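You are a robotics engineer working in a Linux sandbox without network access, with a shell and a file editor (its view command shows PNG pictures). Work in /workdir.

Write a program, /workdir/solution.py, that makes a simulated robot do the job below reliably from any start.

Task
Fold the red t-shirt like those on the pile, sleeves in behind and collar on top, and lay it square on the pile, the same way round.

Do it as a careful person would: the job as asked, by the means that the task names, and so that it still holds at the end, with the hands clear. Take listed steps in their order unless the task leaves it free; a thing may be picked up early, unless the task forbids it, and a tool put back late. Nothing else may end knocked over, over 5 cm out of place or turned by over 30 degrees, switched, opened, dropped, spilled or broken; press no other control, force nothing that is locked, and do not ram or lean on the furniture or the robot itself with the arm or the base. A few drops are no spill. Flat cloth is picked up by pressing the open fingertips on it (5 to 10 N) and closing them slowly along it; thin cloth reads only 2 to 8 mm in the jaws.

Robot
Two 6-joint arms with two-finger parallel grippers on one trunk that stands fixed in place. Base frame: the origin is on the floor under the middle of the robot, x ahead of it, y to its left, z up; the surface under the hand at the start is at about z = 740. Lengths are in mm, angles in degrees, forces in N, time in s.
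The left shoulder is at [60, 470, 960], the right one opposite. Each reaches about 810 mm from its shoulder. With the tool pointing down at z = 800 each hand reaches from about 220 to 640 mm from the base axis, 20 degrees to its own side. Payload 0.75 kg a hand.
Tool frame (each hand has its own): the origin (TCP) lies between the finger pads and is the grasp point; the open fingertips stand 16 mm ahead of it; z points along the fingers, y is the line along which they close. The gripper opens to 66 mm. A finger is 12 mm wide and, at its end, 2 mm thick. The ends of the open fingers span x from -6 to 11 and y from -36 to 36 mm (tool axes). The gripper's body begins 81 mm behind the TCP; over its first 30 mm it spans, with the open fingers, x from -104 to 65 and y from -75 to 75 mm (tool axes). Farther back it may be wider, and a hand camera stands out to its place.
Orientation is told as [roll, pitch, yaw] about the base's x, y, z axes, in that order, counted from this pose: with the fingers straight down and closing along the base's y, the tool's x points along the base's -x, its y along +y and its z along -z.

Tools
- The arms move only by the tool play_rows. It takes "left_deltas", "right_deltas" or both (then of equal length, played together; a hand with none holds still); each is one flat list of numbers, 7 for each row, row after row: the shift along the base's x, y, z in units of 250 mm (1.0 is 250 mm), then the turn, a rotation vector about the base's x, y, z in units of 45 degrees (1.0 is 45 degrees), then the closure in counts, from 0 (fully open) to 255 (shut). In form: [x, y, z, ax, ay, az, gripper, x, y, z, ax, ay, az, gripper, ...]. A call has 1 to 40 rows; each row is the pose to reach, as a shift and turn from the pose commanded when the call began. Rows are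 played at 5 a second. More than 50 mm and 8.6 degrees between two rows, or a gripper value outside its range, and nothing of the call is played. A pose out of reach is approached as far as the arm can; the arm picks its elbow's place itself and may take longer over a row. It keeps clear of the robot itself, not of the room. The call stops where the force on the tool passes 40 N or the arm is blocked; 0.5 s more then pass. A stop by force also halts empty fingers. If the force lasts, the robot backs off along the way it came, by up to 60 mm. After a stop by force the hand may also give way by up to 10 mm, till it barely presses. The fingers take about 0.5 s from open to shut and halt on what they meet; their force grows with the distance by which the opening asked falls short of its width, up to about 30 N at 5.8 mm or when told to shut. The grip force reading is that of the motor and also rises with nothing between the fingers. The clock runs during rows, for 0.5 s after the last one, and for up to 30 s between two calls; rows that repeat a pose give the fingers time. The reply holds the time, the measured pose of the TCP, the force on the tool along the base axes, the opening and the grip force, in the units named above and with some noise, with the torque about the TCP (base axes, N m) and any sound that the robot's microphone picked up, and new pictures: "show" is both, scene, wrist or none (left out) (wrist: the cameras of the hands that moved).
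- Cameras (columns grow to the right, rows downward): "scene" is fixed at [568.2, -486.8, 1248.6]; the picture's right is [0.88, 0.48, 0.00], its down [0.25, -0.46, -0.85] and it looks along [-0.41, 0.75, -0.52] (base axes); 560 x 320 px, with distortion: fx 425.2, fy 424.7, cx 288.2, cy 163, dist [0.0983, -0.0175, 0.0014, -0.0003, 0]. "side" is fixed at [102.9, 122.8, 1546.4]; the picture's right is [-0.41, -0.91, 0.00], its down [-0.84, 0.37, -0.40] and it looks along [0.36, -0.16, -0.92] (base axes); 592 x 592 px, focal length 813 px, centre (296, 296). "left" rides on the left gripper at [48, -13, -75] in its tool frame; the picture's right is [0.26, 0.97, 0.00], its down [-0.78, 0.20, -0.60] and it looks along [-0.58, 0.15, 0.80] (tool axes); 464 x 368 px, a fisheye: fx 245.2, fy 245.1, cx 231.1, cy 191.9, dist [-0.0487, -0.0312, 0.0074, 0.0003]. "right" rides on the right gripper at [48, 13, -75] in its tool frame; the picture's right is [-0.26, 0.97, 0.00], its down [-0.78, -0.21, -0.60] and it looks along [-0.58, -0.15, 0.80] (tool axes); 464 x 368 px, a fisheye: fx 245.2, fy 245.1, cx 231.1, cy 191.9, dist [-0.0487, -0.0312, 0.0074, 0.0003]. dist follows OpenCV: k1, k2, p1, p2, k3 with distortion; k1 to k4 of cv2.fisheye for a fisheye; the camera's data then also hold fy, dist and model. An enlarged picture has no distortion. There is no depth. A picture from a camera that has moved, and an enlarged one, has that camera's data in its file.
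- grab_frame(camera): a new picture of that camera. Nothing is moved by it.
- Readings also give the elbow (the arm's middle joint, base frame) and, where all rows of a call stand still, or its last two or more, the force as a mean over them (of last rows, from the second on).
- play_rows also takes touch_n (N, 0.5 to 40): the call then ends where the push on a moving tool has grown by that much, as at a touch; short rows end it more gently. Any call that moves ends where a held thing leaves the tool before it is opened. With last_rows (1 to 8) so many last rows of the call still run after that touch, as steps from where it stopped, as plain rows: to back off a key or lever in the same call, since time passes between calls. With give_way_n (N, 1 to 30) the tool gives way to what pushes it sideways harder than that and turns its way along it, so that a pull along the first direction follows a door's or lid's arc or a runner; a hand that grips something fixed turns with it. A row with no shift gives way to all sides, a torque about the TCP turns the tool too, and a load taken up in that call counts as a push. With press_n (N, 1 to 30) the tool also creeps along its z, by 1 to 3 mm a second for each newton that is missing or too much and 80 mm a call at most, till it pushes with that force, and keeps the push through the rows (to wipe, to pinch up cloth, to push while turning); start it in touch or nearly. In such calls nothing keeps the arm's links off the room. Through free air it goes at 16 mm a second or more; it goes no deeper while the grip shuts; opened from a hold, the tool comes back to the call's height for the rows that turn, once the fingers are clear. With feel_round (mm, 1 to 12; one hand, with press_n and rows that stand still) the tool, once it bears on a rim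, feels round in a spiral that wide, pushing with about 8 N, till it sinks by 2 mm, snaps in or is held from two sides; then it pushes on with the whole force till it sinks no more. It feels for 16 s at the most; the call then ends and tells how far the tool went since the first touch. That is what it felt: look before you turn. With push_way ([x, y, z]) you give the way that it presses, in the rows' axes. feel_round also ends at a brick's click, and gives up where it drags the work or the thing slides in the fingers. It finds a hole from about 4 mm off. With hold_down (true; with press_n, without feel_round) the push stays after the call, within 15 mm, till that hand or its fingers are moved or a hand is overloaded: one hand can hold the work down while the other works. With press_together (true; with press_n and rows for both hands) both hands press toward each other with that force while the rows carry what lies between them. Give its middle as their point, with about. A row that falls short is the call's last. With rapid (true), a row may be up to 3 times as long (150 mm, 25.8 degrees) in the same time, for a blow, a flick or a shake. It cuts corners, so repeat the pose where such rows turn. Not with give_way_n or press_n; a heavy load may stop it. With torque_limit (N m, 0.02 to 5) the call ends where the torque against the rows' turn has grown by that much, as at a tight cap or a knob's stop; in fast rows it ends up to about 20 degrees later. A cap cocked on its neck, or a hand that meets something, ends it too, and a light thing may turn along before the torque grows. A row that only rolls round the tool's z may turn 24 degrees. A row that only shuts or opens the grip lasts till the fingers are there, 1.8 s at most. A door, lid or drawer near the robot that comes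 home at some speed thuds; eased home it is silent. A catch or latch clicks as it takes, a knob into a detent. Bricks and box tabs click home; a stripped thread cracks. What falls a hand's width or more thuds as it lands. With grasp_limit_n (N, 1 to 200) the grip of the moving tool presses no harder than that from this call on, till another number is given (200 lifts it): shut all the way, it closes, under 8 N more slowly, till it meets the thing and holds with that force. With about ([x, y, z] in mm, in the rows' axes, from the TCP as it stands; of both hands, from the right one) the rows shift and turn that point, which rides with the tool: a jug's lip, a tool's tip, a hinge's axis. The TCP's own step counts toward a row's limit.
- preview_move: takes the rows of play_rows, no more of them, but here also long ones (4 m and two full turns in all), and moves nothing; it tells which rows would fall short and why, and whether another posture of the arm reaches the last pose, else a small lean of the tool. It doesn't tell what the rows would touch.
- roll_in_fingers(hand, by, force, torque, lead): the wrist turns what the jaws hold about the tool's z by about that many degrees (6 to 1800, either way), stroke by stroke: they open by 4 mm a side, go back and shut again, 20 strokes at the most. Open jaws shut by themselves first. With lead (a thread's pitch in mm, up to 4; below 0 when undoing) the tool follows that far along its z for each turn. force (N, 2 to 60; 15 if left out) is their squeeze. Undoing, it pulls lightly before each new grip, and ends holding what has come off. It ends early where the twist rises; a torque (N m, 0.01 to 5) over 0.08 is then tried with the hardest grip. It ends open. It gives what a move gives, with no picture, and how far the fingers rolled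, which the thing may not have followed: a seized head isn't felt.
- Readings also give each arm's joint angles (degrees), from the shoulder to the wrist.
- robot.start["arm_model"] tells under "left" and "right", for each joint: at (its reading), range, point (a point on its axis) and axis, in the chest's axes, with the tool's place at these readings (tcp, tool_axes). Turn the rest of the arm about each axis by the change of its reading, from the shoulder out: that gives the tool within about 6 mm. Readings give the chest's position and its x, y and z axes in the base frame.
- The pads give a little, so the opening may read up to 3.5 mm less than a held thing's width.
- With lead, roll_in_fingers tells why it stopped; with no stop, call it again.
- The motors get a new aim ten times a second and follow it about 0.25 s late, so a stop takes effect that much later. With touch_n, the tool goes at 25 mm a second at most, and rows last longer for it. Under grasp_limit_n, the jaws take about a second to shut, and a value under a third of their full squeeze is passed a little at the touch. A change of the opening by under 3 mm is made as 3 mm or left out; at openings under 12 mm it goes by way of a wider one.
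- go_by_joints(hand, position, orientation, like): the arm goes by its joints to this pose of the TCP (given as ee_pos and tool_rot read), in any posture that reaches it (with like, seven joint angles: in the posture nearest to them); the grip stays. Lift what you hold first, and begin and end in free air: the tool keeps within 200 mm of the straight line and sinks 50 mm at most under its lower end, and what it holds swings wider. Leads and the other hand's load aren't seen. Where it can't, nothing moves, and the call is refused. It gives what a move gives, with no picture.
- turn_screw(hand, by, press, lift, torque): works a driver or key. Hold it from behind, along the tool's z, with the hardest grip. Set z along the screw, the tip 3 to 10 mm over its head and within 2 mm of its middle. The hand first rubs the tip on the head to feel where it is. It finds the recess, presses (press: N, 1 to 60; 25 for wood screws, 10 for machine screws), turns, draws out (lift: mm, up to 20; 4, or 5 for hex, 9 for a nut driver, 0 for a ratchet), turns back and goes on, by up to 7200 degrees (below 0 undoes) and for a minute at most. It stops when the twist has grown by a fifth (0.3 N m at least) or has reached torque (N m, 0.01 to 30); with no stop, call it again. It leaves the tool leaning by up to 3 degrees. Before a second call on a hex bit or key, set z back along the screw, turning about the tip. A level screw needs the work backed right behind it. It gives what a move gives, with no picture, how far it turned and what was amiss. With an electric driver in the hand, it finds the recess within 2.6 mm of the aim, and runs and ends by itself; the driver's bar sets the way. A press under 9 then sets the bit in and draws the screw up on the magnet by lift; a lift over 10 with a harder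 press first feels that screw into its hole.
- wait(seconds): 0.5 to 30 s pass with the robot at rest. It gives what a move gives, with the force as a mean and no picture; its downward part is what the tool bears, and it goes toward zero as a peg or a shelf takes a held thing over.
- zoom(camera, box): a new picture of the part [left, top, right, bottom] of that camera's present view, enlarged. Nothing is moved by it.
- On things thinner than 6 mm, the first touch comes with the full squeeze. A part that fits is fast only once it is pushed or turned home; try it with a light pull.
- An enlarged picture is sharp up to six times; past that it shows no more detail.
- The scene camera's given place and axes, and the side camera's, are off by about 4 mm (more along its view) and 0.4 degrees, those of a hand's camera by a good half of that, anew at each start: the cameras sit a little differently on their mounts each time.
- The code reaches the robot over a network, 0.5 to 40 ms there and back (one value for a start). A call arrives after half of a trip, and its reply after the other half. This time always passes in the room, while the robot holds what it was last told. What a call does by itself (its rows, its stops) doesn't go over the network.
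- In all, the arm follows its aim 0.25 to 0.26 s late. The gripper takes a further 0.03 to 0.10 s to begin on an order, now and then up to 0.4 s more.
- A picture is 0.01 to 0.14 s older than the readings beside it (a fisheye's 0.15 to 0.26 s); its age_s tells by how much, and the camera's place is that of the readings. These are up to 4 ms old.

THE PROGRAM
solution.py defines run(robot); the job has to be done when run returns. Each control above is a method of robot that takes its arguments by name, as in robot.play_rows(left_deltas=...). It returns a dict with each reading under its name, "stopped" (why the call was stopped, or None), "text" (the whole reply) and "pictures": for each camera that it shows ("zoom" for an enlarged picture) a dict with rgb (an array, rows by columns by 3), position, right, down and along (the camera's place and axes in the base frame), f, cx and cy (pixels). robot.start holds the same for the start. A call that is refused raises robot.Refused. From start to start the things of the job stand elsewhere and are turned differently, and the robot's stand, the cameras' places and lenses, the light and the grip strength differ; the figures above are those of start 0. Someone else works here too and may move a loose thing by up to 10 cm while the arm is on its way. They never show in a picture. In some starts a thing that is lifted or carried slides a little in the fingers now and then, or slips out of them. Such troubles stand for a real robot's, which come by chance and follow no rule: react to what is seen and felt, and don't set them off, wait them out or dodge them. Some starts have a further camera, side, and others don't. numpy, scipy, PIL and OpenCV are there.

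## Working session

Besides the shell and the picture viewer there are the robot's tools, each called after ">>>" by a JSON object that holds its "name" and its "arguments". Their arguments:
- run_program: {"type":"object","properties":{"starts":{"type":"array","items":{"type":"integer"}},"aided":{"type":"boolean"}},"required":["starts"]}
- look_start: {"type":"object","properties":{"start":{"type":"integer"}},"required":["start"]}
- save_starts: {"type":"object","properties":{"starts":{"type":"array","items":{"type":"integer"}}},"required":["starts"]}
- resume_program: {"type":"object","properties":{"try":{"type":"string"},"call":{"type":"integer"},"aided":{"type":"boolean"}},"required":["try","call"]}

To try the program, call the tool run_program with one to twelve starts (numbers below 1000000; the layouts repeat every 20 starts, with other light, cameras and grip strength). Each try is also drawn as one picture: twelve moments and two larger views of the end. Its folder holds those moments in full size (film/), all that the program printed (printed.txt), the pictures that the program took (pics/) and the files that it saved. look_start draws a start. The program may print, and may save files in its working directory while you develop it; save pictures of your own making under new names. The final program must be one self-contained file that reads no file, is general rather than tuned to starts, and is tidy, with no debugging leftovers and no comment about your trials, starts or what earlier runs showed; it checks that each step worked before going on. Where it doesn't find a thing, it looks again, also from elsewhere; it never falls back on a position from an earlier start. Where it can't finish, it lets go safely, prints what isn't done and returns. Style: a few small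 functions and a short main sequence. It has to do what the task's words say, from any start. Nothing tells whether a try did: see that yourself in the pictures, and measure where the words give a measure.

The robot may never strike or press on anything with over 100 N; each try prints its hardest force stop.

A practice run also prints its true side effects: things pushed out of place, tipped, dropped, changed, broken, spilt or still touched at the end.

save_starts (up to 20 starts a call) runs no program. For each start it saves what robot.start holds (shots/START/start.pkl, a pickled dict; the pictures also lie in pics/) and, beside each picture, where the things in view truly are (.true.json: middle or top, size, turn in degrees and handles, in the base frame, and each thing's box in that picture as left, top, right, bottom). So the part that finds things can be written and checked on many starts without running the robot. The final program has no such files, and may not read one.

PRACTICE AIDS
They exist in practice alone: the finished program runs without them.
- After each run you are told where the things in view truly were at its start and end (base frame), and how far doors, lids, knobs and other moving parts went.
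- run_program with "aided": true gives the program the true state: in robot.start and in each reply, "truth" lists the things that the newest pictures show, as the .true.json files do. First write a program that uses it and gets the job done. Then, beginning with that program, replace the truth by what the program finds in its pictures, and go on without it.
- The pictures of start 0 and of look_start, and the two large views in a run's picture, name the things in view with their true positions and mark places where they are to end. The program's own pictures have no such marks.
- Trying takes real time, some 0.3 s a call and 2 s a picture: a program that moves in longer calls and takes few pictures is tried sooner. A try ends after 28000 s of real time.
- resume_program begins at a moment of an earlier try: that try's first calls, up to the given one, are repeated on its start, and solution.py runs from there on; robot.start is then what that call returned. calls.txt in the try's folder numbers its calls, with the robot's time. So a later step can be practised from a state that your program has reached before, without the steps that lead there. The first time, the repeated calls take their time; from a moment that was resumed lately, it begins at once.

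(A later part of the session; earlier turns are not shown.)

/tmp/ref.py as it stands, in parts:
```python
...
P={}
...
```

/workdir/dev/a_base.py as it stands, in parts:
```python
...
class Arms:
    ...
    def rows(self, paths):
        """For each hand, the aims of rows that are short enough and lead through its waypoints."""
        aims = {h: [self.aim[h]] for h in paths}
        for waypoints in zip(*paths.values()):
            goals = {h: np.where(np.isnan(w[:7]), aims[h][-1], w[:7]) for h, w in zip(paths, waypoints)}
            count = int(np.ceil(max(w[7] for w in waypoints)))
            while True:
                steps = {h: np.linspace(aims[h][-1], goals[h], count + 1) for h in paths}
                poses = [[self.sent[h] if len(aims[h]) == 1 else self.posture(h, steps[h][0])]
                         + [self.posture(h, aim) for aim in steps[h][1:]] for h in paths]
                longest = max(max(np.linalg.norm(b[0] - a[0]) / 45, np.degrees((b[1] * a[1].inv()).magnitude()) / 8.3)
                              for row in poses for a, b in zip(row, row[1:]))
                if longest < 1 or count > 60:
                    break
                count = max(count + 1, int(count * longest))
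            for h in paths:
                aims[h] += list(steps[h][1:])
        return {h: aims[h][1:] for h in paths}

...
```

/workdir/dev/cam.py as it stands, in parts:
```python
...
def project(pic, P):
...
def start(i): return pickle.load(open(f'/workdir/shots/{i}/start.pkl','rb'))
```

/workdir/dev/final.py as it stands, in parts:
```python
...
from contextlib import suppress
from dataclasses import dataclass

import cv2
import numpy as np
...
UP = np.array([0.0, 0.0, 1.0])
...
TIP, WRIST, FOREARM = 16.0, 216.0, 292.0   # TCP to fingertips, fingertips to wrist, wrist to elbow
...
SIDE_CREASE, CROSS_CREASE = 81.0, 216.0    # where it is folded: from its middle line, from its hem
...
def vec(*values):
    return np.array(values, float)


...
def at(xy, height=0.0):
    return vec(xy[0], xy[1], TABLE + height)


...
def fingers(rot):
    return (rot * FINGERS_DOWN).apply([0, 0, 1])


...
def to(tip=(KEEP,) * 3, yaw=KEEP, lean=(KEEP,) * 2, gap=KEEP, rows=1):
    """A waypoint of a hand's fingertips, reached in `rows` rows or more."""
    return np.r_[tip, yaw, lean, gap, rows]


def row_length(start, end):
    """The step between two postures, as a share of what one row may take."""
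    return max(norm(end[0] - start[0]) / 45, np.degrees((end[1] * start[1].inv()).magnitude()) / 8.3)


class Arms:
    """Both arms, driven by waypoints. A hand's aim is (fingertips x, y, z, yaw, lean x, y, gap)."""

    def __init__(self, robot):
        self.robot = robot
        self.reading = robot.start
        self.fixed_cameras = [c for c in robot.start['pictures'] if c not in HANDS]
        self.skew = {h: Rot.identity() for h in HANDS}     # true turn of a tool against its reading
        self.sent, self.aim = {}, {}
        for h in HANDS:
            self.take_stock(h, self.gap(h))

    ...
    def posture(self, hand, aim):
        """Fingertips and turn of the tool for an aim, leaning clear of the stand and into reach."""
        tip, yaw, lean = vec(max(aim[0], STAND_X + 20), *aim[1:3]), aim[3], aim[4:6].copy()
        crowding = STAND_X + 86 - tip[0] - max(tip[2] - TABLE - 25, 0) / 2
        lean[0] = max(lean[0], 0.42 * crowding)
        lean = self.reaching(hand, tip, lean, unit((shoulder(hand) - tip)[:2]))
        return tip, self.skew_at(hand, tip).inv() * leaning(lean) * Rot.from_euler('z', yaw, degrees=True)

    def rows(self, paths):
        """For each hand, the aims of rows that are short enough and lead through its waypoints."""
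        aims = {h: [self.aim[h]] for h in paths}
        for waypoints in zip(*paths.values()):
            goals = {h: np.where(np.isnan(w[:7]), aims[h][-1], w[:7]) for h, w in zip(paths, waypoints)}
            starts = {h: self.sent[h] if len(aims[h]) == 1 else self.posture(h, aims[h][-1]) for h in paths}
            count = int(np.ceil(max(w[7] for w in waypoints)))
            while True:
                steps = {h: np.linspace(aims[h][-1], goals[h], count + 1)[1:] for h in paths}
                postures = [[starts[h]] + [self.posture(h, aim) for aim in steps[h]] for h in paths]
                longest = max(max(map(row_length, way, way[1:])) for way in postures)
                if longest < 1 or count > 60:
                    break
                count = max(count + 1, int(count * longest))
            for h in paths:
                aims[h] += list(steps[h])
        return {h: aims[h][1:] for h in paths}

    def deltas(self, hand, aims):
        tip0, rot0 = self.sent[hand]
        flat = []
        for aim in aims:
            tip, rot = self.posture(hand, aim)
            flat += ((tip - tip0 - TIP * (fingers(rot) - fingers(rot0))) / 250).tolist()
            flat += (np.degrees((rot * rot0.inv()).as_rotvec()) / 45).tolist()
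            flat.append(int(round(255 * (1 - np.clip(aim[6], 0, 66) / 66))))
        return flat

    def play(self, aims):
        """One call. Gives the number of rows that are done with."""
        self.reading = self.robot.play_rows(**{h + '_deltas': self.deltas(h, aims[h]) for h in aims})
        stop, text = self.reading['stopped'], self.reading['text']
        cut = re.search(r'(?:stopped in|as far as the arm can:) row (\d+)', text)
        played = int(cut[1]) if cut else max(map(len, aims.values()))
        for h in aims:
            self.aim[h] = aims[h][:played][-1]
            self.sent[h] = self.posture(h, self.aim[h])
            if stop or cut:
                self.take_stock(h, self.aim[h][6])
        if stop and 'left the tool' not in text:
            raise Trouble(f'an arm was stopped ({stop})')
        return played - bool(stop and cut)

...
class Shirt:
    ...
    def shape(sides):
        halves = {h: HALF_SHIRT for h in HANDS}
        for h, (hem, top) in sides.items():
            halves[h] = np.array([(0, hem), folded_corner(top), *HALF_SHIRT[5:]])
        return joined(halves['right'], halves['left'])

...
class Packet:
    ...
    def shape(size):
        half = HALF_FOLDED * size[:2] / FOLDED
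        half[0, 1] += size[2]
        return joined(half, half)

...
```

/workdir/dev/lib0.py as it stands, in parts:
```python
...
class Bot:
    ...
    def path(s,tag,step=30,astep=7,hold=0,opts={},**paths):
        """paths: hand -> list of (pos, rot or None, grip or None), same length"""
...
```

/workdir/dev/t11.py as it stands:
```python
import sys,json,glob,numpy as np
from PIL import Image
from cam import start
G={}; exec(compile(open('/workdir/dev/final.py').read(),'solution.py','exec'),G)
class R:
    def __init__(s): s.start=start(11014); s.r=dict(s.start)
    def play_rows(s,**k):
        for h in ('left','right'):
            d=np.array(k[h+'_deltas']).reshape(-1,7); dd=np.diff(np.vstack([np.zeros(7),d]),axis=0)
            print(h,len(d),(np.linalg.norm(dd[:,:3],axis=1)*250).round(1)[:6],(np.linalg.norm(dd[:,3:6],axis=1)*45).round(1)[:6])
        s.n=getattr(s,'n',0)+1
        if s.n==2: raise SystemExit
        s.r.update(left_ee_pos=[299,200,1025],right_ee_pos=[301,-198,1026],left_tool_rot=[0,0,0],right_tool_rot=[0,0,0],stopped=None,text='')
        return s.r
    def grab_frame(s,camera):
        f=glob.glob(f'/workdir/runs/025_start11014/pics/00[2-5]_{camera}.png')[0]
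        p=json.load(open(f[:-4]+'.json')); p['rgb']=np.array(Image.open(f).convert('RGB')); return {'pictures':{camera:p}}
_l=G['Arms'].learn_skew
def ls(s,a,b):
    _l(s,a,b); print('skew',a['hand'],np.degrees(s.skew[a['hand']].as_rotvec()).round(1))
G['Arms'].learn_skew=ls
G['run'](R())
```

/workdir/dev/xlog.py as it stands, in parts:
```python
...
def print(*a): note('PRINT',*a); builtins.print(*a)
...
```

View /workdir/dev/m1.png

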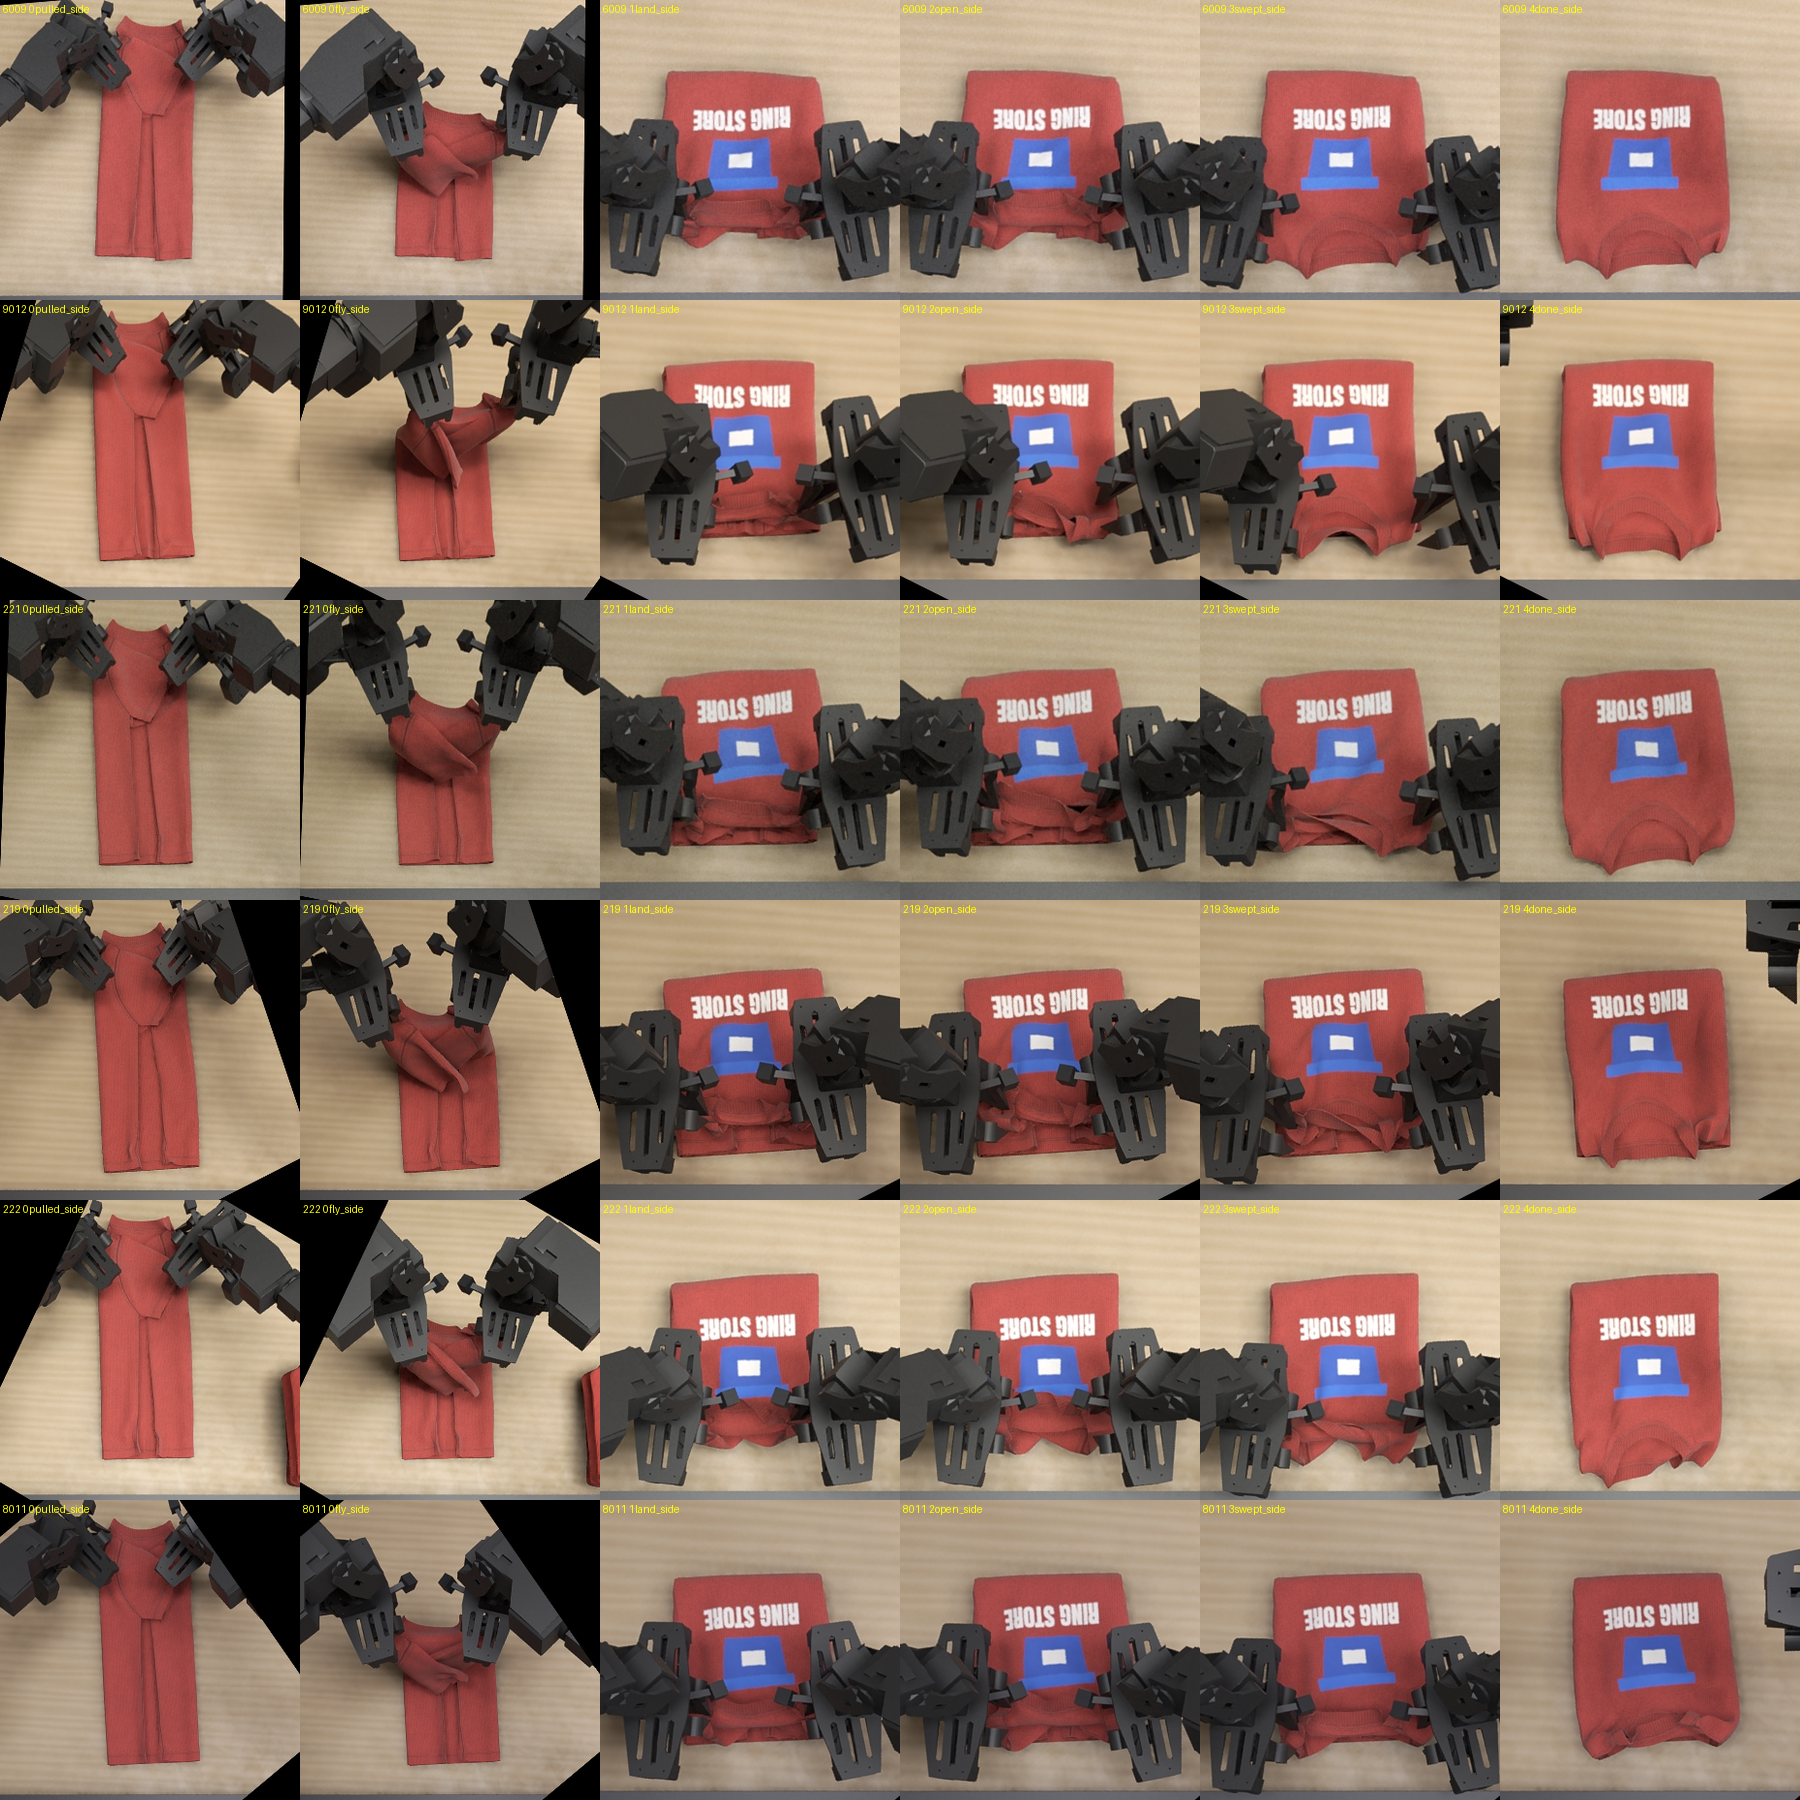

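```bash
cd /workdir/dev; python3 ev.py 025 1004 2005 3006 4007 5008 6009 7010 8011 9012 10013 12017 >/dev/null; cat ev.py; grep -h "TRUE red" ../runs/023_start*/log.txt | tail -1 | cut -c1-400; for s in 0 1 2 3 4 5 6 7 8 9 10 11; do grep -h "TRUE red" ../runs/023_start$s/log.txt | tail -1 | grep -o "top_z': [0-9]*\|lies_open': [0-9.]*" | tr '\n' ' '; done
```

```text
# unaided end views, camera set right on the earlier pile pictures with the true pile pose
import sys,glob,cv2,numpy as np
from cam import load,project; from montage import montage
import final as F
PILE={0:(411,-410,0),1:(376,-444,5),2:(305,-353,1),3:(430,-405,3),4:(390,-422,-27),5:(390,-401,-8),6:(348,-373,-6),7:(404,-438,-18),8:(355,-356,-8),9:(342,-442,16),10:(383,-409,-30),11:(404,-440,27),12:(456,-419,-23),13:(386,-448,25),14:(442,-400,-24),15:(449,-423,-5),16:(443,-385,-10),17:(462,-462,-17),18:(307,-377,1),19:(374,-435,-18)}
def prep(f):
    p=load(f); p['position']=np.array(p['position']); A=F.camera_axes(p)
    Rt=np.array([[-0.26,0.97,0],[-0.78,-0.21,-0.60],[-0.58,-0.15,0.80]]); R=A.T@Rt
    p.update(hand='right',tip=p['position']+R@(np.array([0,0,16.])-(48,13,-75)),map=F.cloth_map(p['rgb'])); return p
run=sys.argv[1]; ims=[];L=[]; np.set_printoptions(precision=0,suppress=True,sign=' ')
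for st in sys.argv[2:] or sorted((d.split('start')[-1] for d in glob.glob(f'/workdir/runs/{run}_start*')),key=int):
    d=f'/workdir/runs/{run}_start{st}/pics/'; T=np.array(PILE[int(st)%20],float)
    last=sorted(glob.glob(d+'*_scene.png'))[-1][len(d):len(d)+3]; fs=[f for f in sorted(glob.glob(d+'*_right.png')) if f[len(d):len(d)+3]>last]
    P=[prep(f) for f in fs[:3]]; Q=[prep(f) for f in fs[-2:]]
    k=F.Packet(T.copy(),48); k.locate(P)
    v,V,seen=F.fit(lambda v:F.place(v,k.shape(v[3:])),np.r_[k.pose,229,189,0],np.r_[25,25,5,15,15,8],P,789,(24,12,8))
    err=v[:3]-T   # what the fit is off by; carried over to the end views
    def fix(q,p,w):
        C=F.Rot.from_matrix(F.camera_axes(w).T@F.camera_axes(p)); m=F.moved_camera(p,np.r_[0,0,0,C.as_rotvec()])
        return F.moved_camera(q,np.r_[w['position']-m['position'],C.as_rotvec()])
    Q=[fix(Q[0],P[0],V[0]),fix(Q[1],P[2],V[2])]; E=v[:3]
    g=np.dstack(np.meshgrid(np.arange(150,-150,-1.),np.arange(-170,170,1.)))[...,::-1]*(-1,1); X=F.place(E,g)
    ext=[]
    for q in Q:
        m=F.cloth_at(q,X,812)>0; n,lab,stats,_=cv2.connectedComponentsWithStats(np.uint8(m)); m=cv2.morphologyEx(np.uint8(lab==1+np.argmax(stats[1:,4])),cv2.MORPH_OPEN,np.ones((3,3)))>0
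        p=g[m]; ext.append([-114.5-p[:,0].min(),p[:,0].max()-114.5,-94.5-p[:,1].min(),p[:,1].max()-94.5])
    print(st,'nudges',(len(fs)-6)//2,'fit err',err,'rear/front/right/left over',np.array(ext[0]),np.array(ext[1]))
    a,b=[cv2.remap(q['rgb'],*F.pixels(q,np.dstack([X,np.full(X.shape[:2],812.)])),cv2.INTER_LINEAR) for q in Q]
    im=np.where(b.max(2,keepdims=True)>80,b,a) if '-b' in sys.argv else np.where(a.max(2,keepdims=True)>80,a,b); im=np.ascontiguousarray(im)
    px=lambda p: np.int32(np.c_[150-p[:,1],170-p[:,0]])
    cv2.polylines(im,[px(k.shape(np.r_[229,189,0]))],True,(0,200,0)); cv2.polylines(im,[px(F.SQUARE*(139.5,119.5))],True,(0,0,0))
    ims.append(im); L.append(st)
montage(ims,'/workdir/dev/m1.png',6,300,L)
TRUE red {'centre': [338.0, -446.0, 813.0], 'corners': [[460.0, -534.0, 806.0], [408.0, -324.0, 820.0], [219.0, -388.0, 821.0], [258.0, -551.0, 819.0]], 'top_z': 836.0, 'own_corners': [[418.0, -382.0, 811.0], [423.0, -457.0, 812.0], [382.0, -428.0, 810.0], [376.0, -458.0, 820.0]], 'lies_open': 0.3, 'neck': [444.0, -416.0, 800.0]}
top_z': 834 lies_open': 0.27 top_z': 836 lies_open': 0.25 top_z': 840 lies_open': 0.27 top_z': 835 lies_open': 0.27 top_z': 841 lies_open': 0.28 top_z': 834 lies_open': 0.28 top_z': 839 lies_open': 0.25 top_z': 837 lies_open': 0.28 top_z': 837 lies_open': 0.27 top_z': 836 lies_open': 0.3 top_z': 838 lies_open': 0.29 top_z': 837 lies_open': 0.3 
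```

View /workdir/dev/m1.png

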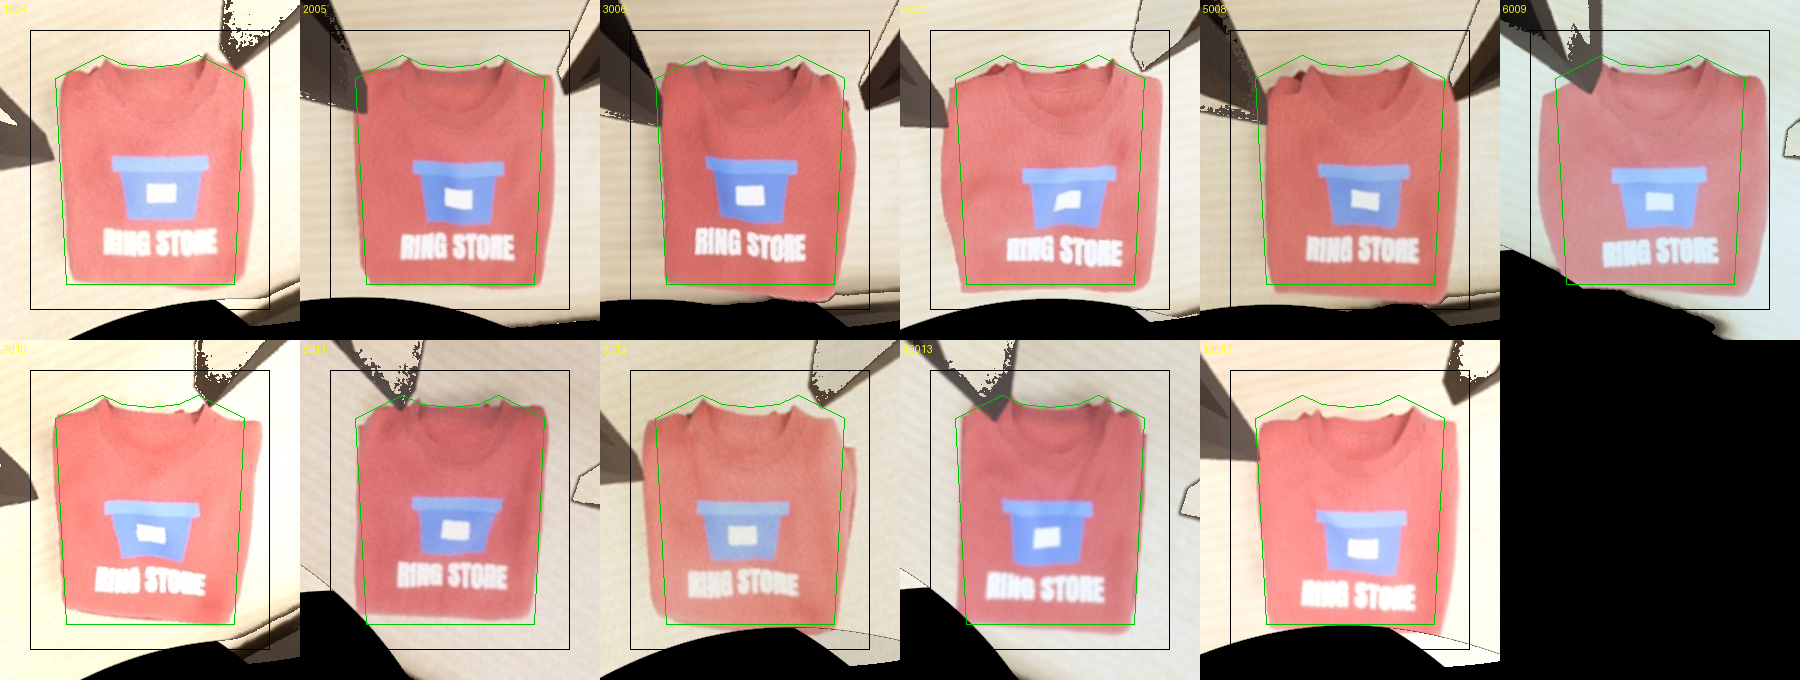

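```bash
cd /workdir/dev; python3 - <<'E'
s=open('final.py').read()
def rep(a,b):
    global s
    assert s.count(a)==1,(s.count(a),a); s=s.replace(a,b)
rep("from dataclasses import dataclass\n","from dataclasses import dataclass\nfrom itertools import accumulate\n")
rep('''

class Arms:
''','''

def toward(start, end):
    """The posture `end`, or as much of the way there as one row may take."""
    share = 1 / max(row_length(start, end), 1)
    turn = Rot.from_rotvec(share * (end[1] * start[1].inv()).as_rotvec())
    return start[0] + share * (end[0] - start[0]), turn * start[1]


def deltas(postures, aims):
    """The robot's rows that lead from the first posture through the others, with the aims' gaps."""
    tip0, rot0 = postures[0]
    flat = []
    for (tip, rot), aim in zip(postures[1:], aims):
        flat += ((tip - tip0 - TIP * (fingers(rot) - fingers(rot0))) / 250).tolist()
        flat += (np.degrees((rot * rot0.inv()).as_rotvec()) / 45).tolist()
        flat.append(int(round(255 * (1 - np.clip(aim[6], 0, 66) / 66))))
    return flat


class Arms:
''')
rep('''            starts = {h: self.sent[h] if len(aims[h]) == 1 else self.posture(h, aims[h][-1]) for h in paths}
''','')
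rep('''                steps = {h: np.linspace(aims[h][-1], goals[h], count + 1)[1:] for h in paths}
                postures = [[starts[h]] + [self.posture(h, aim) for aim in steps[h]] for h in paths]
''','''                steps = {h: np.linspace(aims[h][-1], goals[h], count + 1) for h in paths}
                postures = [[self.posture(h, aim) for aim in steps[h]] for h in paths]
''')
rep("aims[h] += list(steps[h])","aims[h] += list(steps[h][1:])")
a=s.index("    def deltas(self"); b=s.index("    def play(self"); s=s[:a]+s[b:]
rep('''        self.reading = self.robot.play_rows(**{h + '_deltas': self.deltas(h, aims[h]) for h in aims})
''','''        ways = {h: list(accumulate([self.sent[h], *(self.posture(h, aim) for aim in aims[h])], toward)) for h in aims}
        self.reading = self.robot.play_rows(**{h + '_deltas': deltas(ways[h], aims[h]) for h in aims})
''')
rep('''            self.aim[h] = aims[h][:played][-1]
            self.sent[h] = self.posture(h, self.aim[h])
''','''            self.aim[h], self.sent[h] = aims[h][:played][-1], ways[h][:played + 1][-1]
''')
open('final.py','w').write(s)
E
sed -i 's/class R:/class R:\n    class Refused(Exception): pass/' t11.py; python3 t11.py; SRC=/workdir/dev/final.py python3 mock.py 3 | tail -4; awk 'length>120' final.py
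python3 - <<'E'
import pickle,glob,numpy as np,sys
sys.path.insert(0,'/workdir/dev')
from cam import *
for d in sorted(glob.glob('/workdir/shots/*'),key=lambda d:int(d.split('/')[-1])):
    i=int(d.split('/')[-1]); s=start(i); p=s['pictures'].get('side')
    if p is None: print(i,'none',end='; '); continue
    uv=project(p,np.array([[640,100,750],[640,-130,750],[200,-130,750],[200,100,750],[590,-160,750],[590,110,750]])); h,w=p['rgb'].shape[:2]
    print(i,int(min(uv.min(),w-uv[:,0].max(),h-uv[:,1].max())),end='; ')
E
```

```text
left 4 [28.8 28.8  0.   0. ] [0.6 0.6 0.  0. ]
right 4 [35.3 35.3  0.   0. ] [0.6 0.6 0.  0. ]
skew left [-4.4 -0.3  2.4]
skew right [-4.6 -0.5  7.4]
left 26 [33.5 34.1 34.1 34.1 34.1 34.1] [5.1 0.2 0.2 0.1 0.1 0.1]
right 26 [37.7 42.3 40.4 40.4 40.4 40.4] [8.3 0.5 0.2 0.2 0.2 0.2]
  tow end miss [-15.  -6.] -0.1 len 724 x 343.0 712.0 y -470.0 -92.0
The shirt is folded and lies on the pile.
3 time 120 calls 100 pile [ 430. -405.    3.]
0 54; 1 24; 2 -139; 3 105; 4 118; 5 11; 6 64; 7 30; 8 -12; 9 -104; 10 143; 11 61; 12 36; 13 49; 14 75; 15 -65; 16 -13; 17 59; 18 40; 19 57; 20 39; 21 -87; 22 80; 23 -12; 24 88; 25 13; 26 73; 27 -63; 28 83; 29 43; 30 -97; 31 44; 32 22; 35 36; 37 -19; 39 94; 50 86; 52 -64; 55 -185; 57 45; 59 -16; 79 114; 99 111; 119 63; 139 52; 159 -193; 179 1; 11014 28; 
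```

```bash
cd /workdir/dev; cat > x2.py <<'E'
class CollarFlight(Flight):
    def waypoint(self, start, end, radius, yaw, twist, share):
        s=np.sign(self.lean[1]); rho=2 if share<.5 else P['rho']
        height = radius * self.arc * (1 - abs(2 * share - 1) ** rho)
        b=np.interp(share,(0,.4,.85,1),(0,1,1,0))
        tip = start + (at(end, self.landing) - start) * share + UP * height + vec(0,-s*P['squeeze']*b,0)
        return to(tip, yaw + self.twist * twist * share**P['late'], vec(*self.lean) * share)
_Flight=Flight
def Flight(**k):
    if k.get('roundness')==2: return CollarFlight(**{**k,'arc':P['arc'],'twist':P['twist'],'wide':P['wide'],'landing':P['land']})
    if k['beyond']==-4: k['beyond']=P['sleeve']
    return _Flight(**k)
_oh=onto_hem
def onto_hem(arms,shirt,paths):
    r=_oh(arms,shirt,paths); out={}
    for h in r:
        w=np.vstack([np.r_[arms.aim[h],1],r[h]]); w[0,6]=np.nan
        t=np.linspace(0,1,len(w)); u=np.linspace(0,1,P['last']+1)[1:]
        w=np.array([np.interp(u,t,c) for c in w.T]).T; w[:,6]=np.nan
        w[:,1]+=P['bow']*np.interp(u,(0,.3,.6,1),(0,1,1,0)); out[h]=w
    return out
_sl=slide
def slide(arms, thing, pose, spots, level=-3, taut=2): return _sl(arms,thing,pose,spots,level,P['taut'] if level==-1 else taut)
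_fs=fold_side
def fold_side(arms,shirt,hand):
    global SIDE_CREASE; SIDE_CREASE=float(P['crease']); return _fs(arms,shirt,hand)
def stack(arms,packet): raise Done
BASE=dict(rho=2,arc=.9,squeeze=0,bow=0,last=9,twist=.6,late=1,sleeve=-4,wide=4,taut=3,crease=81,land=32)
E
cat > mkx.py <<'E'
# mkx.py xfile "factors dict" seed sign
import sys,numpy as np
from cam import start
STARTS=[0,3,4,6,10,11,14,17,22,24,28,39]
F=eval(sys.argv[2]); rng=np.random.default_rng(int(sys.argv[3])); sign=int(sys.argv[4])
g=np.array([1,1,-1,1,1,1,-1,-1,-1,1,-1]); PB=np.array([np.roll(g,i) for i in range(11)]+[-np.ones(11,int)])[rng.permutation(12)][:,rng.permutation(11)]*sign
VAR=[{k:v[int(r[j]>0)] for j,(k,v) in enumerate(F.items())} for r in PB] if isinstance(F,dict) else [F[(i+int(sys.argv[3]))%len(F)] for i in range(12)]
V={tuple(int(round(v)) for v in start(s)['pictures']['scene']['position'][:2]):i for i,s in enumerate(STARTS)}
open('/workdir/solution.py','w').write(open('final.py').read()+open('xlog.py').read()+open(sys.argv[1]).read()+f'\nVAR={VAR}\nVARIANT={V}\n'); print(STARTS)
E
echo "dict(rho=(1.4,2.2),arc=(.8,1.),squeeze=(0,12),bow=(-18,18),last=(6,16),twist=(.5,.95),late=(1,3),sleeve=(-10,4),wide=(0,6),taut=(-2,3),crease=(78,82))" > f1.txt
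python3 mkx.py x2.py "$(cat f1.txt)" 1 1; for s in 0 3 4; do python3 mock.py $s | tail -3; head -1 /tmp/mock/log.txt; done; grep -A3 onto_hem /tmp/mock/log.txt | cut -c1-150
```

```text
[0, 3, 4, 6, 10, 11, 14, 17, 22, 24, 28, 39]
LIMIT let_go 652 right [521.  93. 779.] ([1], array([51., 69.,  0., 40., -0., 27., 12.]), 0)
0 time 88 calls 71 pile [ 411. -410.    0.]
{'rho': 2.2, 'arc': 0.8, 'squeeze': 12, 'bow': 18, 'last': 6, 'twist': 0.5, 'late': 1, 'sleeve': 4, 'wide': 6, 'taut': 3, 'crease': 78}
3 time 90 calls 81 pile [ 430. -405.    3.]
{'rho': 1.4, 'arc': 0.8, 'squeeze': 0, 'bow': -18, 'last': 6, 'twist': 0.5, 'late': 1, 'sleeve': -10, 'wide': 0, 'taut': -2, 'crease': 78}
4 time 88 calls 71 pile [ 390. -422.  -27.]
{'rho': 1.4, 'arc': 0.8, 'squeeze': 0, 'bow': -18, 'last': 16, 'twist': 0.95, 'late': 3, 'sleeve': 4, 'wide': 6, 'taut': 3, 'crease': 78}
  onto_hem:659 t=69.8 l aim=[410.6  60.  897.1 114.3   0.    8.9] lag=[0. 0. 0.] F=[0, 0, 7] gap=5.5
  onto_hem:659 t=69.8 r aim=[ 410.7  -60.3  896.8 -114.3    0.    -8.9] lag=[ 0. -0.  0.] F=[0, 0, 7] gap=5.5
near left [245.2  78.6] [ 0.  -0.4]
near right [244.8 -78.7] [ 0.  -0.2]
  fold:689 t=73.5 l aim=[251.3  55.9 773.   54.    0.   15. ] lag=[0. 0. 0.] F=[0, 0, 7] gap=5.5
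```

>>> {"name": "run_program", "arguments": {"starts": [0,3,4,6,10,11,14,17,22,24,28,39], "aided": true}}

```text
start 0: the program ran to its end; ended at 106 s after 75 calls; force stops 0; side effects: none; picture: runs/028_start0/film.png
truly, at the start (base frame, mm): red t-shirt middle [421.0, 0.0, 742.0], its own corners (two of the hem, then the upper outer ends) [[190.0, -167.0, 742.0], [190.0, 166.0, 742.0], [536.0, 252.0, 743.0], [536.0, -252.0, 743.0]], the middle of its top edge [624.0, 0.0, 742.0], 100% lying open; folded red t-shirt middle [411.0, -410.0, 792.0], turned -90.0 degrees; folded red t-shirt middle [419.0, -403.0, 771.0], turned -88.0 degrees; folded red t-shirt middle [411.0, -412.0, 750.0], turned -91.0 degrees
truly, at the end (base frame, mm): red t-shirt middle [478.0, -41.0, 754.0], its own corners (two of the hem, then the upper outer ends) [[462.0, 53.0, 755.0], [482.0, 46.0, 752.0], [444.0, 6.0, 749.0], [524.0, -29.0, 754.0]], the middle of its top edge [467.0, 68.0, 747.0], 24% lying open; folded red t-shirt middle [411.0, -410.0, 792.0], turned -90.0 degrees; folded red t-shirt middle [419.0, -403.0, 771.0], turned -88.0 degrees; folded red t-shirt middle [411.0, -412.0, 750.0], turned -91.0 degrees

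start 3: the program ran to its end; ended at 107 s after 82 calls; force stops 0; side effects: none; picture: runs/028_start3/film.png
truly, at the start (base frame, mm): red t-shirt middle [421.0, 0.0, 742.0], its own corners (two of the hem, then the upper outer ends) [[189.0, -167.0, 742.0], [190.0, 166.0, 742.0], [536.0, 252.0, 743.0], [536.0, -253.0, 743.0]], the middle of its top edge [624.0, 0.0, 742.0], 100% lying open; folded red t-shirt middle [430.0, -405.0, 792.0], turned -87.0 degrees; folded red t-shirt middle [437.0, -397.0, 771.0], turned -85.0 degrees; folded red t-shirt middle [432.0, -405.0, 750.0], turned -88.0 degrees
truly, at the end (base frame, mm): red t-shirt middle [453.0, -40.0, 753.0], its own corners (two of the hem, then the upper outer ends) [[433.0, 52.0, 752.0], [483.0, 42.0, 750.0], [377.0, -15.0, 751.0], [511.0, 3.0, 760.0]], the middle of its top edge [436.0, 72.0, 742.0], 26% lying open; folded red t-shirt middle [430.0, -405.0, 792.0], turned -87.0 degrees; folded red t-shirt middle [437.0, -397.0, 771.0], turned -85.0 degrees; folded red t-shirt middle [432.0, -405.0, 750.0], turned -88.0 degrees

start 4: the program ran to its end; ended at 81 s after 67 calls; force stops 0; side effects: none; picture: runs/028_start4/film.png
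truly, at the start (base frame, mm): red t-shirt middle [421.0, 0.0, 742.0], its own corners (two of the hem, then the upper outer ends) [[189.0, -167.0, 742.0], [190.0, 166.0, 742.0], [536.0, 252.0, 743.0], [536.0, -253.0, 743.0]], the middle of its top edge [624.0, 0.0, 742.0], 100% lying open; folded red t-shirt middle [390.0, -422.0, 792.0], turned -117.0 degrees; folded red t-shirt middle [395.0, -416.0, 771.0], turned -116.0 degrees; folded red t-shirt middle [387.0, -419.0, 750.0], turned -119.0 degrees
truly, at the end (base frame, mm): red t-shirt middle [387.0, -123.0, 756.0], its own corners (two of the hem, then the upper outer ends) [[237.0, -250.0, 742.0], [346.0, -160.0, 789.0], [487.0, -108.0, 762.0], [390.0, -6.0, 760.0]], the middle of its top edge [495.0, 15.0, 742.0], 32% lying open; folded red t-shirt middle [390.0, -422.0, 792.0], turned -117.0 degrees; folded red t-shirt middle [395.0, -416.0, 771.0], turned -116.0 degrees; folded red t-shirt middle [387.0, -419.0, 750.0], turned -119.0 degrees
fold_side: the shirt does not lie as it should; trying again.
The shirt is not folded and not on the pile: the shirt does not lie as it should.

start 6: the program ran to its end; ended at 131 s after 92 calls; force stops 0; side effects: none; picture: runs/028_start6/film.png
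truly, at the start (base frame, mm): red t-shirt middle [421.0, 0.0, 742.0], its own corners (two of the hem, then the upper outer ends) [[189.0, -167.0, 742.0], [190.0, 166.0, 742.0], [536.0, 252.0, 743.0], [536.0, -253.0, 743.0]], the middle of its top edge [624.0, 0.0, 742.0], 100% lying open; folded red t-shirt middle [348.0, -373.0, 792.0], turned -96.0 degrees; folded red t-shirt middle [353.0, -372.0, 771.0], turned -95.0 degrees; folded red t-shirt middle [347.0, -380.0, 750.0], turned -97.0 degrees
truly, at the end (base frame, mm): red t-shirt middle [483.0, -44.0, 755.0], its own corners (two of the hem, then the upper outer ends) [[474.0, 31.0, 756.0], [480.0, 28.0, 751.0], [430.0, 6.0, 752.0], [547.0, -2.0, 755.0]], the middle of its top edge [485.0, 67.0, 742.0], 23% lying open; folded red t-shirt middle [348.0, -373.0, 792.0], turned -96.0 degrees; folded red t-shirt middle [353.0, -372.0, 771.0], turned -95.0 degrees; folded red t-shirt middle [347.0, -380.0, 750.0], turned -97.0 degrees

start 10: the program ran to its end; ended at 113 s after 84 calls; force stops 0; side effects: none; picture: runs/028_start10/film.png
truly, at the start (base frame, mm): red t-shirt middle [421.0, 0.0, 742.0], its own corners (two of the hem, then the upper outer ends) [[190.0, -167.0, 742.0], [190.0, 166.0, 742.0], [536.0, 252.0, 743.0], [536.0, -252.0, 743.0]], the middle of its top edge [624.0, 0.0, 742.0], 100% lying open; folded red t-shirt middle [383.0, -409.0, 792.0], turned -120.0 degrees; folded red t-shirt middle [388.0, -403.0, 771.0], turned -118.0 degrees; folded red t-shirt middle [380.0, -406.0, 750.0], turned -121.0 degrees
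truly, at the end (base frame, mm): red t-shirt middle [458.0, -32.0, 752.0], its own corners (two of the hem, then the upper outer ends) [[450.0, 48.0, 748.0], [477.0, 46.0, 749.0], [380.0, -9.0, 752.0], [508.0, 14.0, 760.0]], the middle of its top edge [444.0, 85.0, 742.0], 27% lying open; folded red t-shirt middle [383.0, -409.0, 792.0], turned -120.0 degrees; folded red t-shirt middle [388.0, -403.0, 771.0], turned -118.0 degrees; folded red t-shirt middle [380.0, -406.0, 750.0], turned -121.0 degrees

start 11: the program ran to its end; ended at 100 s after 77 calls; force stops 0; side effects: none; picture: runs/028_start11/film.png
truly, at the start (base frame, mm): red t-shirt middle [421.0, 0.0, 742.0], its own corners (two of the hem, then the upper outer ends) [[190.0, -167.0, 742.0], [190.0, 166.0, 742.0], [536.0, 252.0, 743.0], [536.0, -252.0, 743.0]], the middle of its top edge [624.0, 0.0, 742.0], 100% lying open; folded red t-shirt middle [404.0, -440.0, 792.0], turned -63.0 degrees; folded red t-shirt middle [406.0, -437.0, 771.0], turned -62.0 degrees; folded red t-shirt middle [405.0, -446.0, 750.0], turned -64.0 degrees
truly, at the end (base frame, mm): red t-shirt middle [475.0, -29.0, 754.0], its own corners (two of the hem, then the upper outer ends) [[439.0, 36.0, 749.0], [474.0, 40.0, 751.0], [449.0, 40.0, 747.0], [524.0, 25.0, 755.0]], the middle of its top edge [469.0, 84.0, 742.0], 27% lying open; folded red t-shirt middle [404.0, -440.0, 792.0], turned -63.0 degrees; folded red t-shirt middle [406.0, -437.0, 771.0], turned -62.0 degrees; folded red t-shirt middle [405.0, -446.0, 750.0], turned -64.0 degrees

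start 14: the program ran to its end; ended at 102 s after 80 calls; force stops 0; side effects: none; picture: runs/028_start14/film.png
truly, at the start (base frame, mm): red t-shirt middle [421.0, 0.0, 742.0], its own corners (two of the hem, then the upper outer ends) [[189.0, -167.0, 742.0], [190.0, 166.0, 742.0], [536.0, 252.0, 743.0], [536.0, -253.0, 743.0]], the middle of its top edge [624.0, 0.0, 742.0], 100% lying open; folded red t-shirt middle [442.0, -400.0, 792.0], turned -114.0 degrees; folded red t-shirt middle [447.0, -396.0, 771.0], turned -113.0 degrees; folded red t-shirt middle [439.0, -397.0, 750.0], turned -115.0 degrees
truly, at the end (base frame, mm): red t-shirt middle [472.0, -33.0, 754.0], its own corners (two of the hem, then the upper outer ends) [[453.0, 63.0, 755.0], [495.0, 54.0, 749.0], [458.0, -26.0, 744.0], [533.0, -25.0, 761.0]], the middle of its top edge [459.0, 81.0, 751.0], 27% lying open; folded red t-shirt middle [442.0, -400.0, 792.0], turned -114.0 degrees; folded red t-shirt middle [447.0, -396.0, 771.0], turned -113.0 degrees; folded red t-shirt middle [439.0, -397.0, 750.0], turned -115.0 degrees

start 17: the program ran to its end; ended at 112 s after 79 calls; force stops 0; side effects: none; picture: runs/028_start17/film.png
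truly, at the start (base frame, mm): red t-shirt middle [421.0, 0.0, 742.0], its own corners (two of the hem, then the upper outer ends) [[189.0, -167.0, 742.0], [190.0, 166.0, 742.0], [536.0, 252.0, 743.0], [536.0, -253.0, 743.0]], the middle of its top edge [624.0, 0.0, 742.0], 100% lying open; folded red t-shirt middle [462.0, -462.0, 792.0], turned -107.0 degrees; folded red t-shirt middle [467.0, -461.0, 771.0], turned -106.0 degrees; folded red t-shirt middle [460.0, -464.0, 750.0], turned -109.0 degrees
truly, at the end (base frame, mm): red t-shirt middle [475.0, -44.0, 753.0], its own corners (two of the hem, then the upper outer ends) [[468.0, 33.0, 752.0], [491.0, 28.0, 749.0], [450.0, -4.0, 752.0], [471.0, -39.0, 764.0]], the middle of its top edge [466.0, 69.0, 742.0], 29% lying open; folded red t-shirt middle [462.0, -462.0, 792.0], turned -107.0 degrees; folded red t-shirt middle [467.0, -461.0, 771.0], turned -106.0 degrees; folded red t-shirt middle [460.0, -464.0, 750.0], turned -109.0 degrees

start 22: the program ran to its end; ended at 115 s after 83 calls; force stops 0; side effects: none; picture: runs/028_start22/film.png
truly, at the start (base frame, mm): red t-shirt middle [421.0, 0.0, 742.0], its own corners (two of the hem, then the upper outer ends) [[189.0, -167.0, 742.0], [190.0, 166.0, 742.0], [536.0, 252.0, 743.0], [536.0, -253.0, 743.0]], the middle of its top edge [624.0, 0.0, 742.0], 100% lying open; folded red t-shirt middle [305.0, -353.0, 792.0], turned -89.0 degrees; folded red t-shirt middle [312.0, -346.0, 771.0], turned -88.0 degrees; folded red t-shirt middle [305.0, -354.0, 750.0], turned -90.0 degrees
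truly, at the end (base frame, mm): red t-shirt middle [470.0, -50.0, 753.0], its own corners (two of the hem, then the upper outer ends) [[451.0, 39.0, 750.0], [495.0, 36.0, 749.0], [451.0, -27.0, 750.0], [529.0, -37.0, 768.0]], the middle of its top edge [470.0, 60.0, 742.0], 26% lying open; folded red t-shirt middle [305.0, -353.0, 792.0], turned -89.0 degrees; folded red t-shirt middle [312.0, -346.0, 771.0], turned -88.0 degrees; folded red t-shirt middle [305.0, -354.0, 750.0], turned -90.0 degrees

start 24: the program ran to its end; ended at 102 s after 84 calls; force stops 0; side effects: none; picture: runs/028_start24/film.png
truly, at the start (base frame, mm): red t-shirt middle [421.0, 0.0, 742.0], its own corners (two of the hem, then the upper outer ends) [[189.0, -167.0, 742.0], [190.0, 166.0, 742.0], [536.0, 252.0, 743.0], [536.0, -253.0, 743.0]], the middle of its top edge [624.0, 0.0, 742.0], 100% lying open; folded red t-shirt middle [390.0, -422.0, 792.0], turned -117.0 degrees; folded red t-shirt middle [395.0, -416.0, 771.0], turned -116.0 degrees; folded red t-shirt middle [387.0, -419.0, 750.0], turned -119.0 degrees
truly, at the end (base frame, mm): red t-shirt middle [473.0, -38.0, 754.0], its own corners (two of the hem, then the upper outer ends) [[446.0, 60.0, 754.0], [489.0, 59.0, 753.0], [494.0, -25.0, 755.0], [456.0, -64.0, 756.0]], the middle of its top edge [465.0, 72.0, 750.0], 25% lying open; folded red t-shirt middle [390.0, -422.0, 792.0], turned -117.0 degrees; folded red t-shirt middle [395.0, -416.0, 771.0], turned -116.0 degrees; folded red t-shirt middle [387.0, -419.0, 750.0], turned -119.0 degrees

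start 28: the program ran to its end; ended at 105 s after 74 calls; force stops 0; side effects: none; picture: runs/028_start28/film.png
truly, at the start (base frame, mm): red t-shirt middle [421.0, 0.0, 742.0], its own corners (two of the hem, then the upper outer ends) [[189.0, -167.0, 742.0], [190.0, 166.0, 742.0], [536.0, 252.0, 743.0], [536.0, -253.0, 743.0]], the middle of its top edge [624.0, 0.0, 742.0], 100% lying open; folded red t-shirt middle [355.0, -356.0, 792.0], turned -98.0 degrees; folded red t-shirt middle [361.0, -358.0, 771.0], turned -97.0 degrees; folded red t-shirt middle [354.0, -365.0, 750.0], turned -100.0 degrees
truly, at the end (base frame, mm): red t-shirt middle [472.0, -43.0, 753.0], its own corners (two of the hem, then the upper outer ends) [[442.0, 65.0, 755.0], [503.0, 65.0, 755.0], [449.0, -46.0, 748.0], [506.0, -34.0, 752.0]], the middle of its top edge [463.0, 49.0, 746.0], 27% lying open; folded red t-shirt middle [355.0, -356.0, 792.0], turned -98.0 degrees; folded red t-shirt middle [361.0, -358.0, 771.0], turned -97.0 degrees; folded red t-shirt middle [354.0, -365.0, 750.0], turned -100.0 degrees

start 39: the program ran to its end; ended at 153 s after 128 calls; force stops 0; side effects: none; picture: runs/028_start39/film.png
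truly, at the start (base frame, mm): red t-shirt middle [421.0, 0.0, 742.0], its own corners (two of the hem, then the upper outer ends) [[189.0, -167.0, 742.0], [190.0, 166.0, 742.0], [536.0, 252.0, 743.0], [536.0, -253.0, 743.0]], the middle of its top edge [624.0, 0.0, 742.0], 100% lying open; folded red t-shirt middle [374.0, -435.0, 792.0], turned -108.0 degrees; folded red t-shirt middle [379.0, -434.0, 771.0], turned -107.0 degrees; folded red t-shirt middle [372.0, -437.0, 750.0], turned -110.0 degrees
truly, at the end (base frame, mm): red t-shirt middle [339.0, -50.0, 756.0], its own corners (two of the hem, then the upper outer ends) [[258.0, -49.0, 754.0], [266.0, -21.0, 753.0], [318.0, -77.0, 748.0], [346.0, -16.0, 766.0]], the middle of its top edge [244.0, -24.0, 764.0], 24% lying open; folded red t-shirt middle [374.0, -435.0, 792.0], turned -108.0 degrees; folded red t-shirt middle [379.0, -434.0, 771.0], turned -107.0 degrees; folded red t-shirt middle [372.0, -437.0, 750.0], turned -110.0 degrees
turn_round: the shirt did not follow the fingers; trying again.
turn_round: the shirt did not follow the fingers; trying again.
The shirt is folded but not stacked as it should be: the shirt does not lie as it should.
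```

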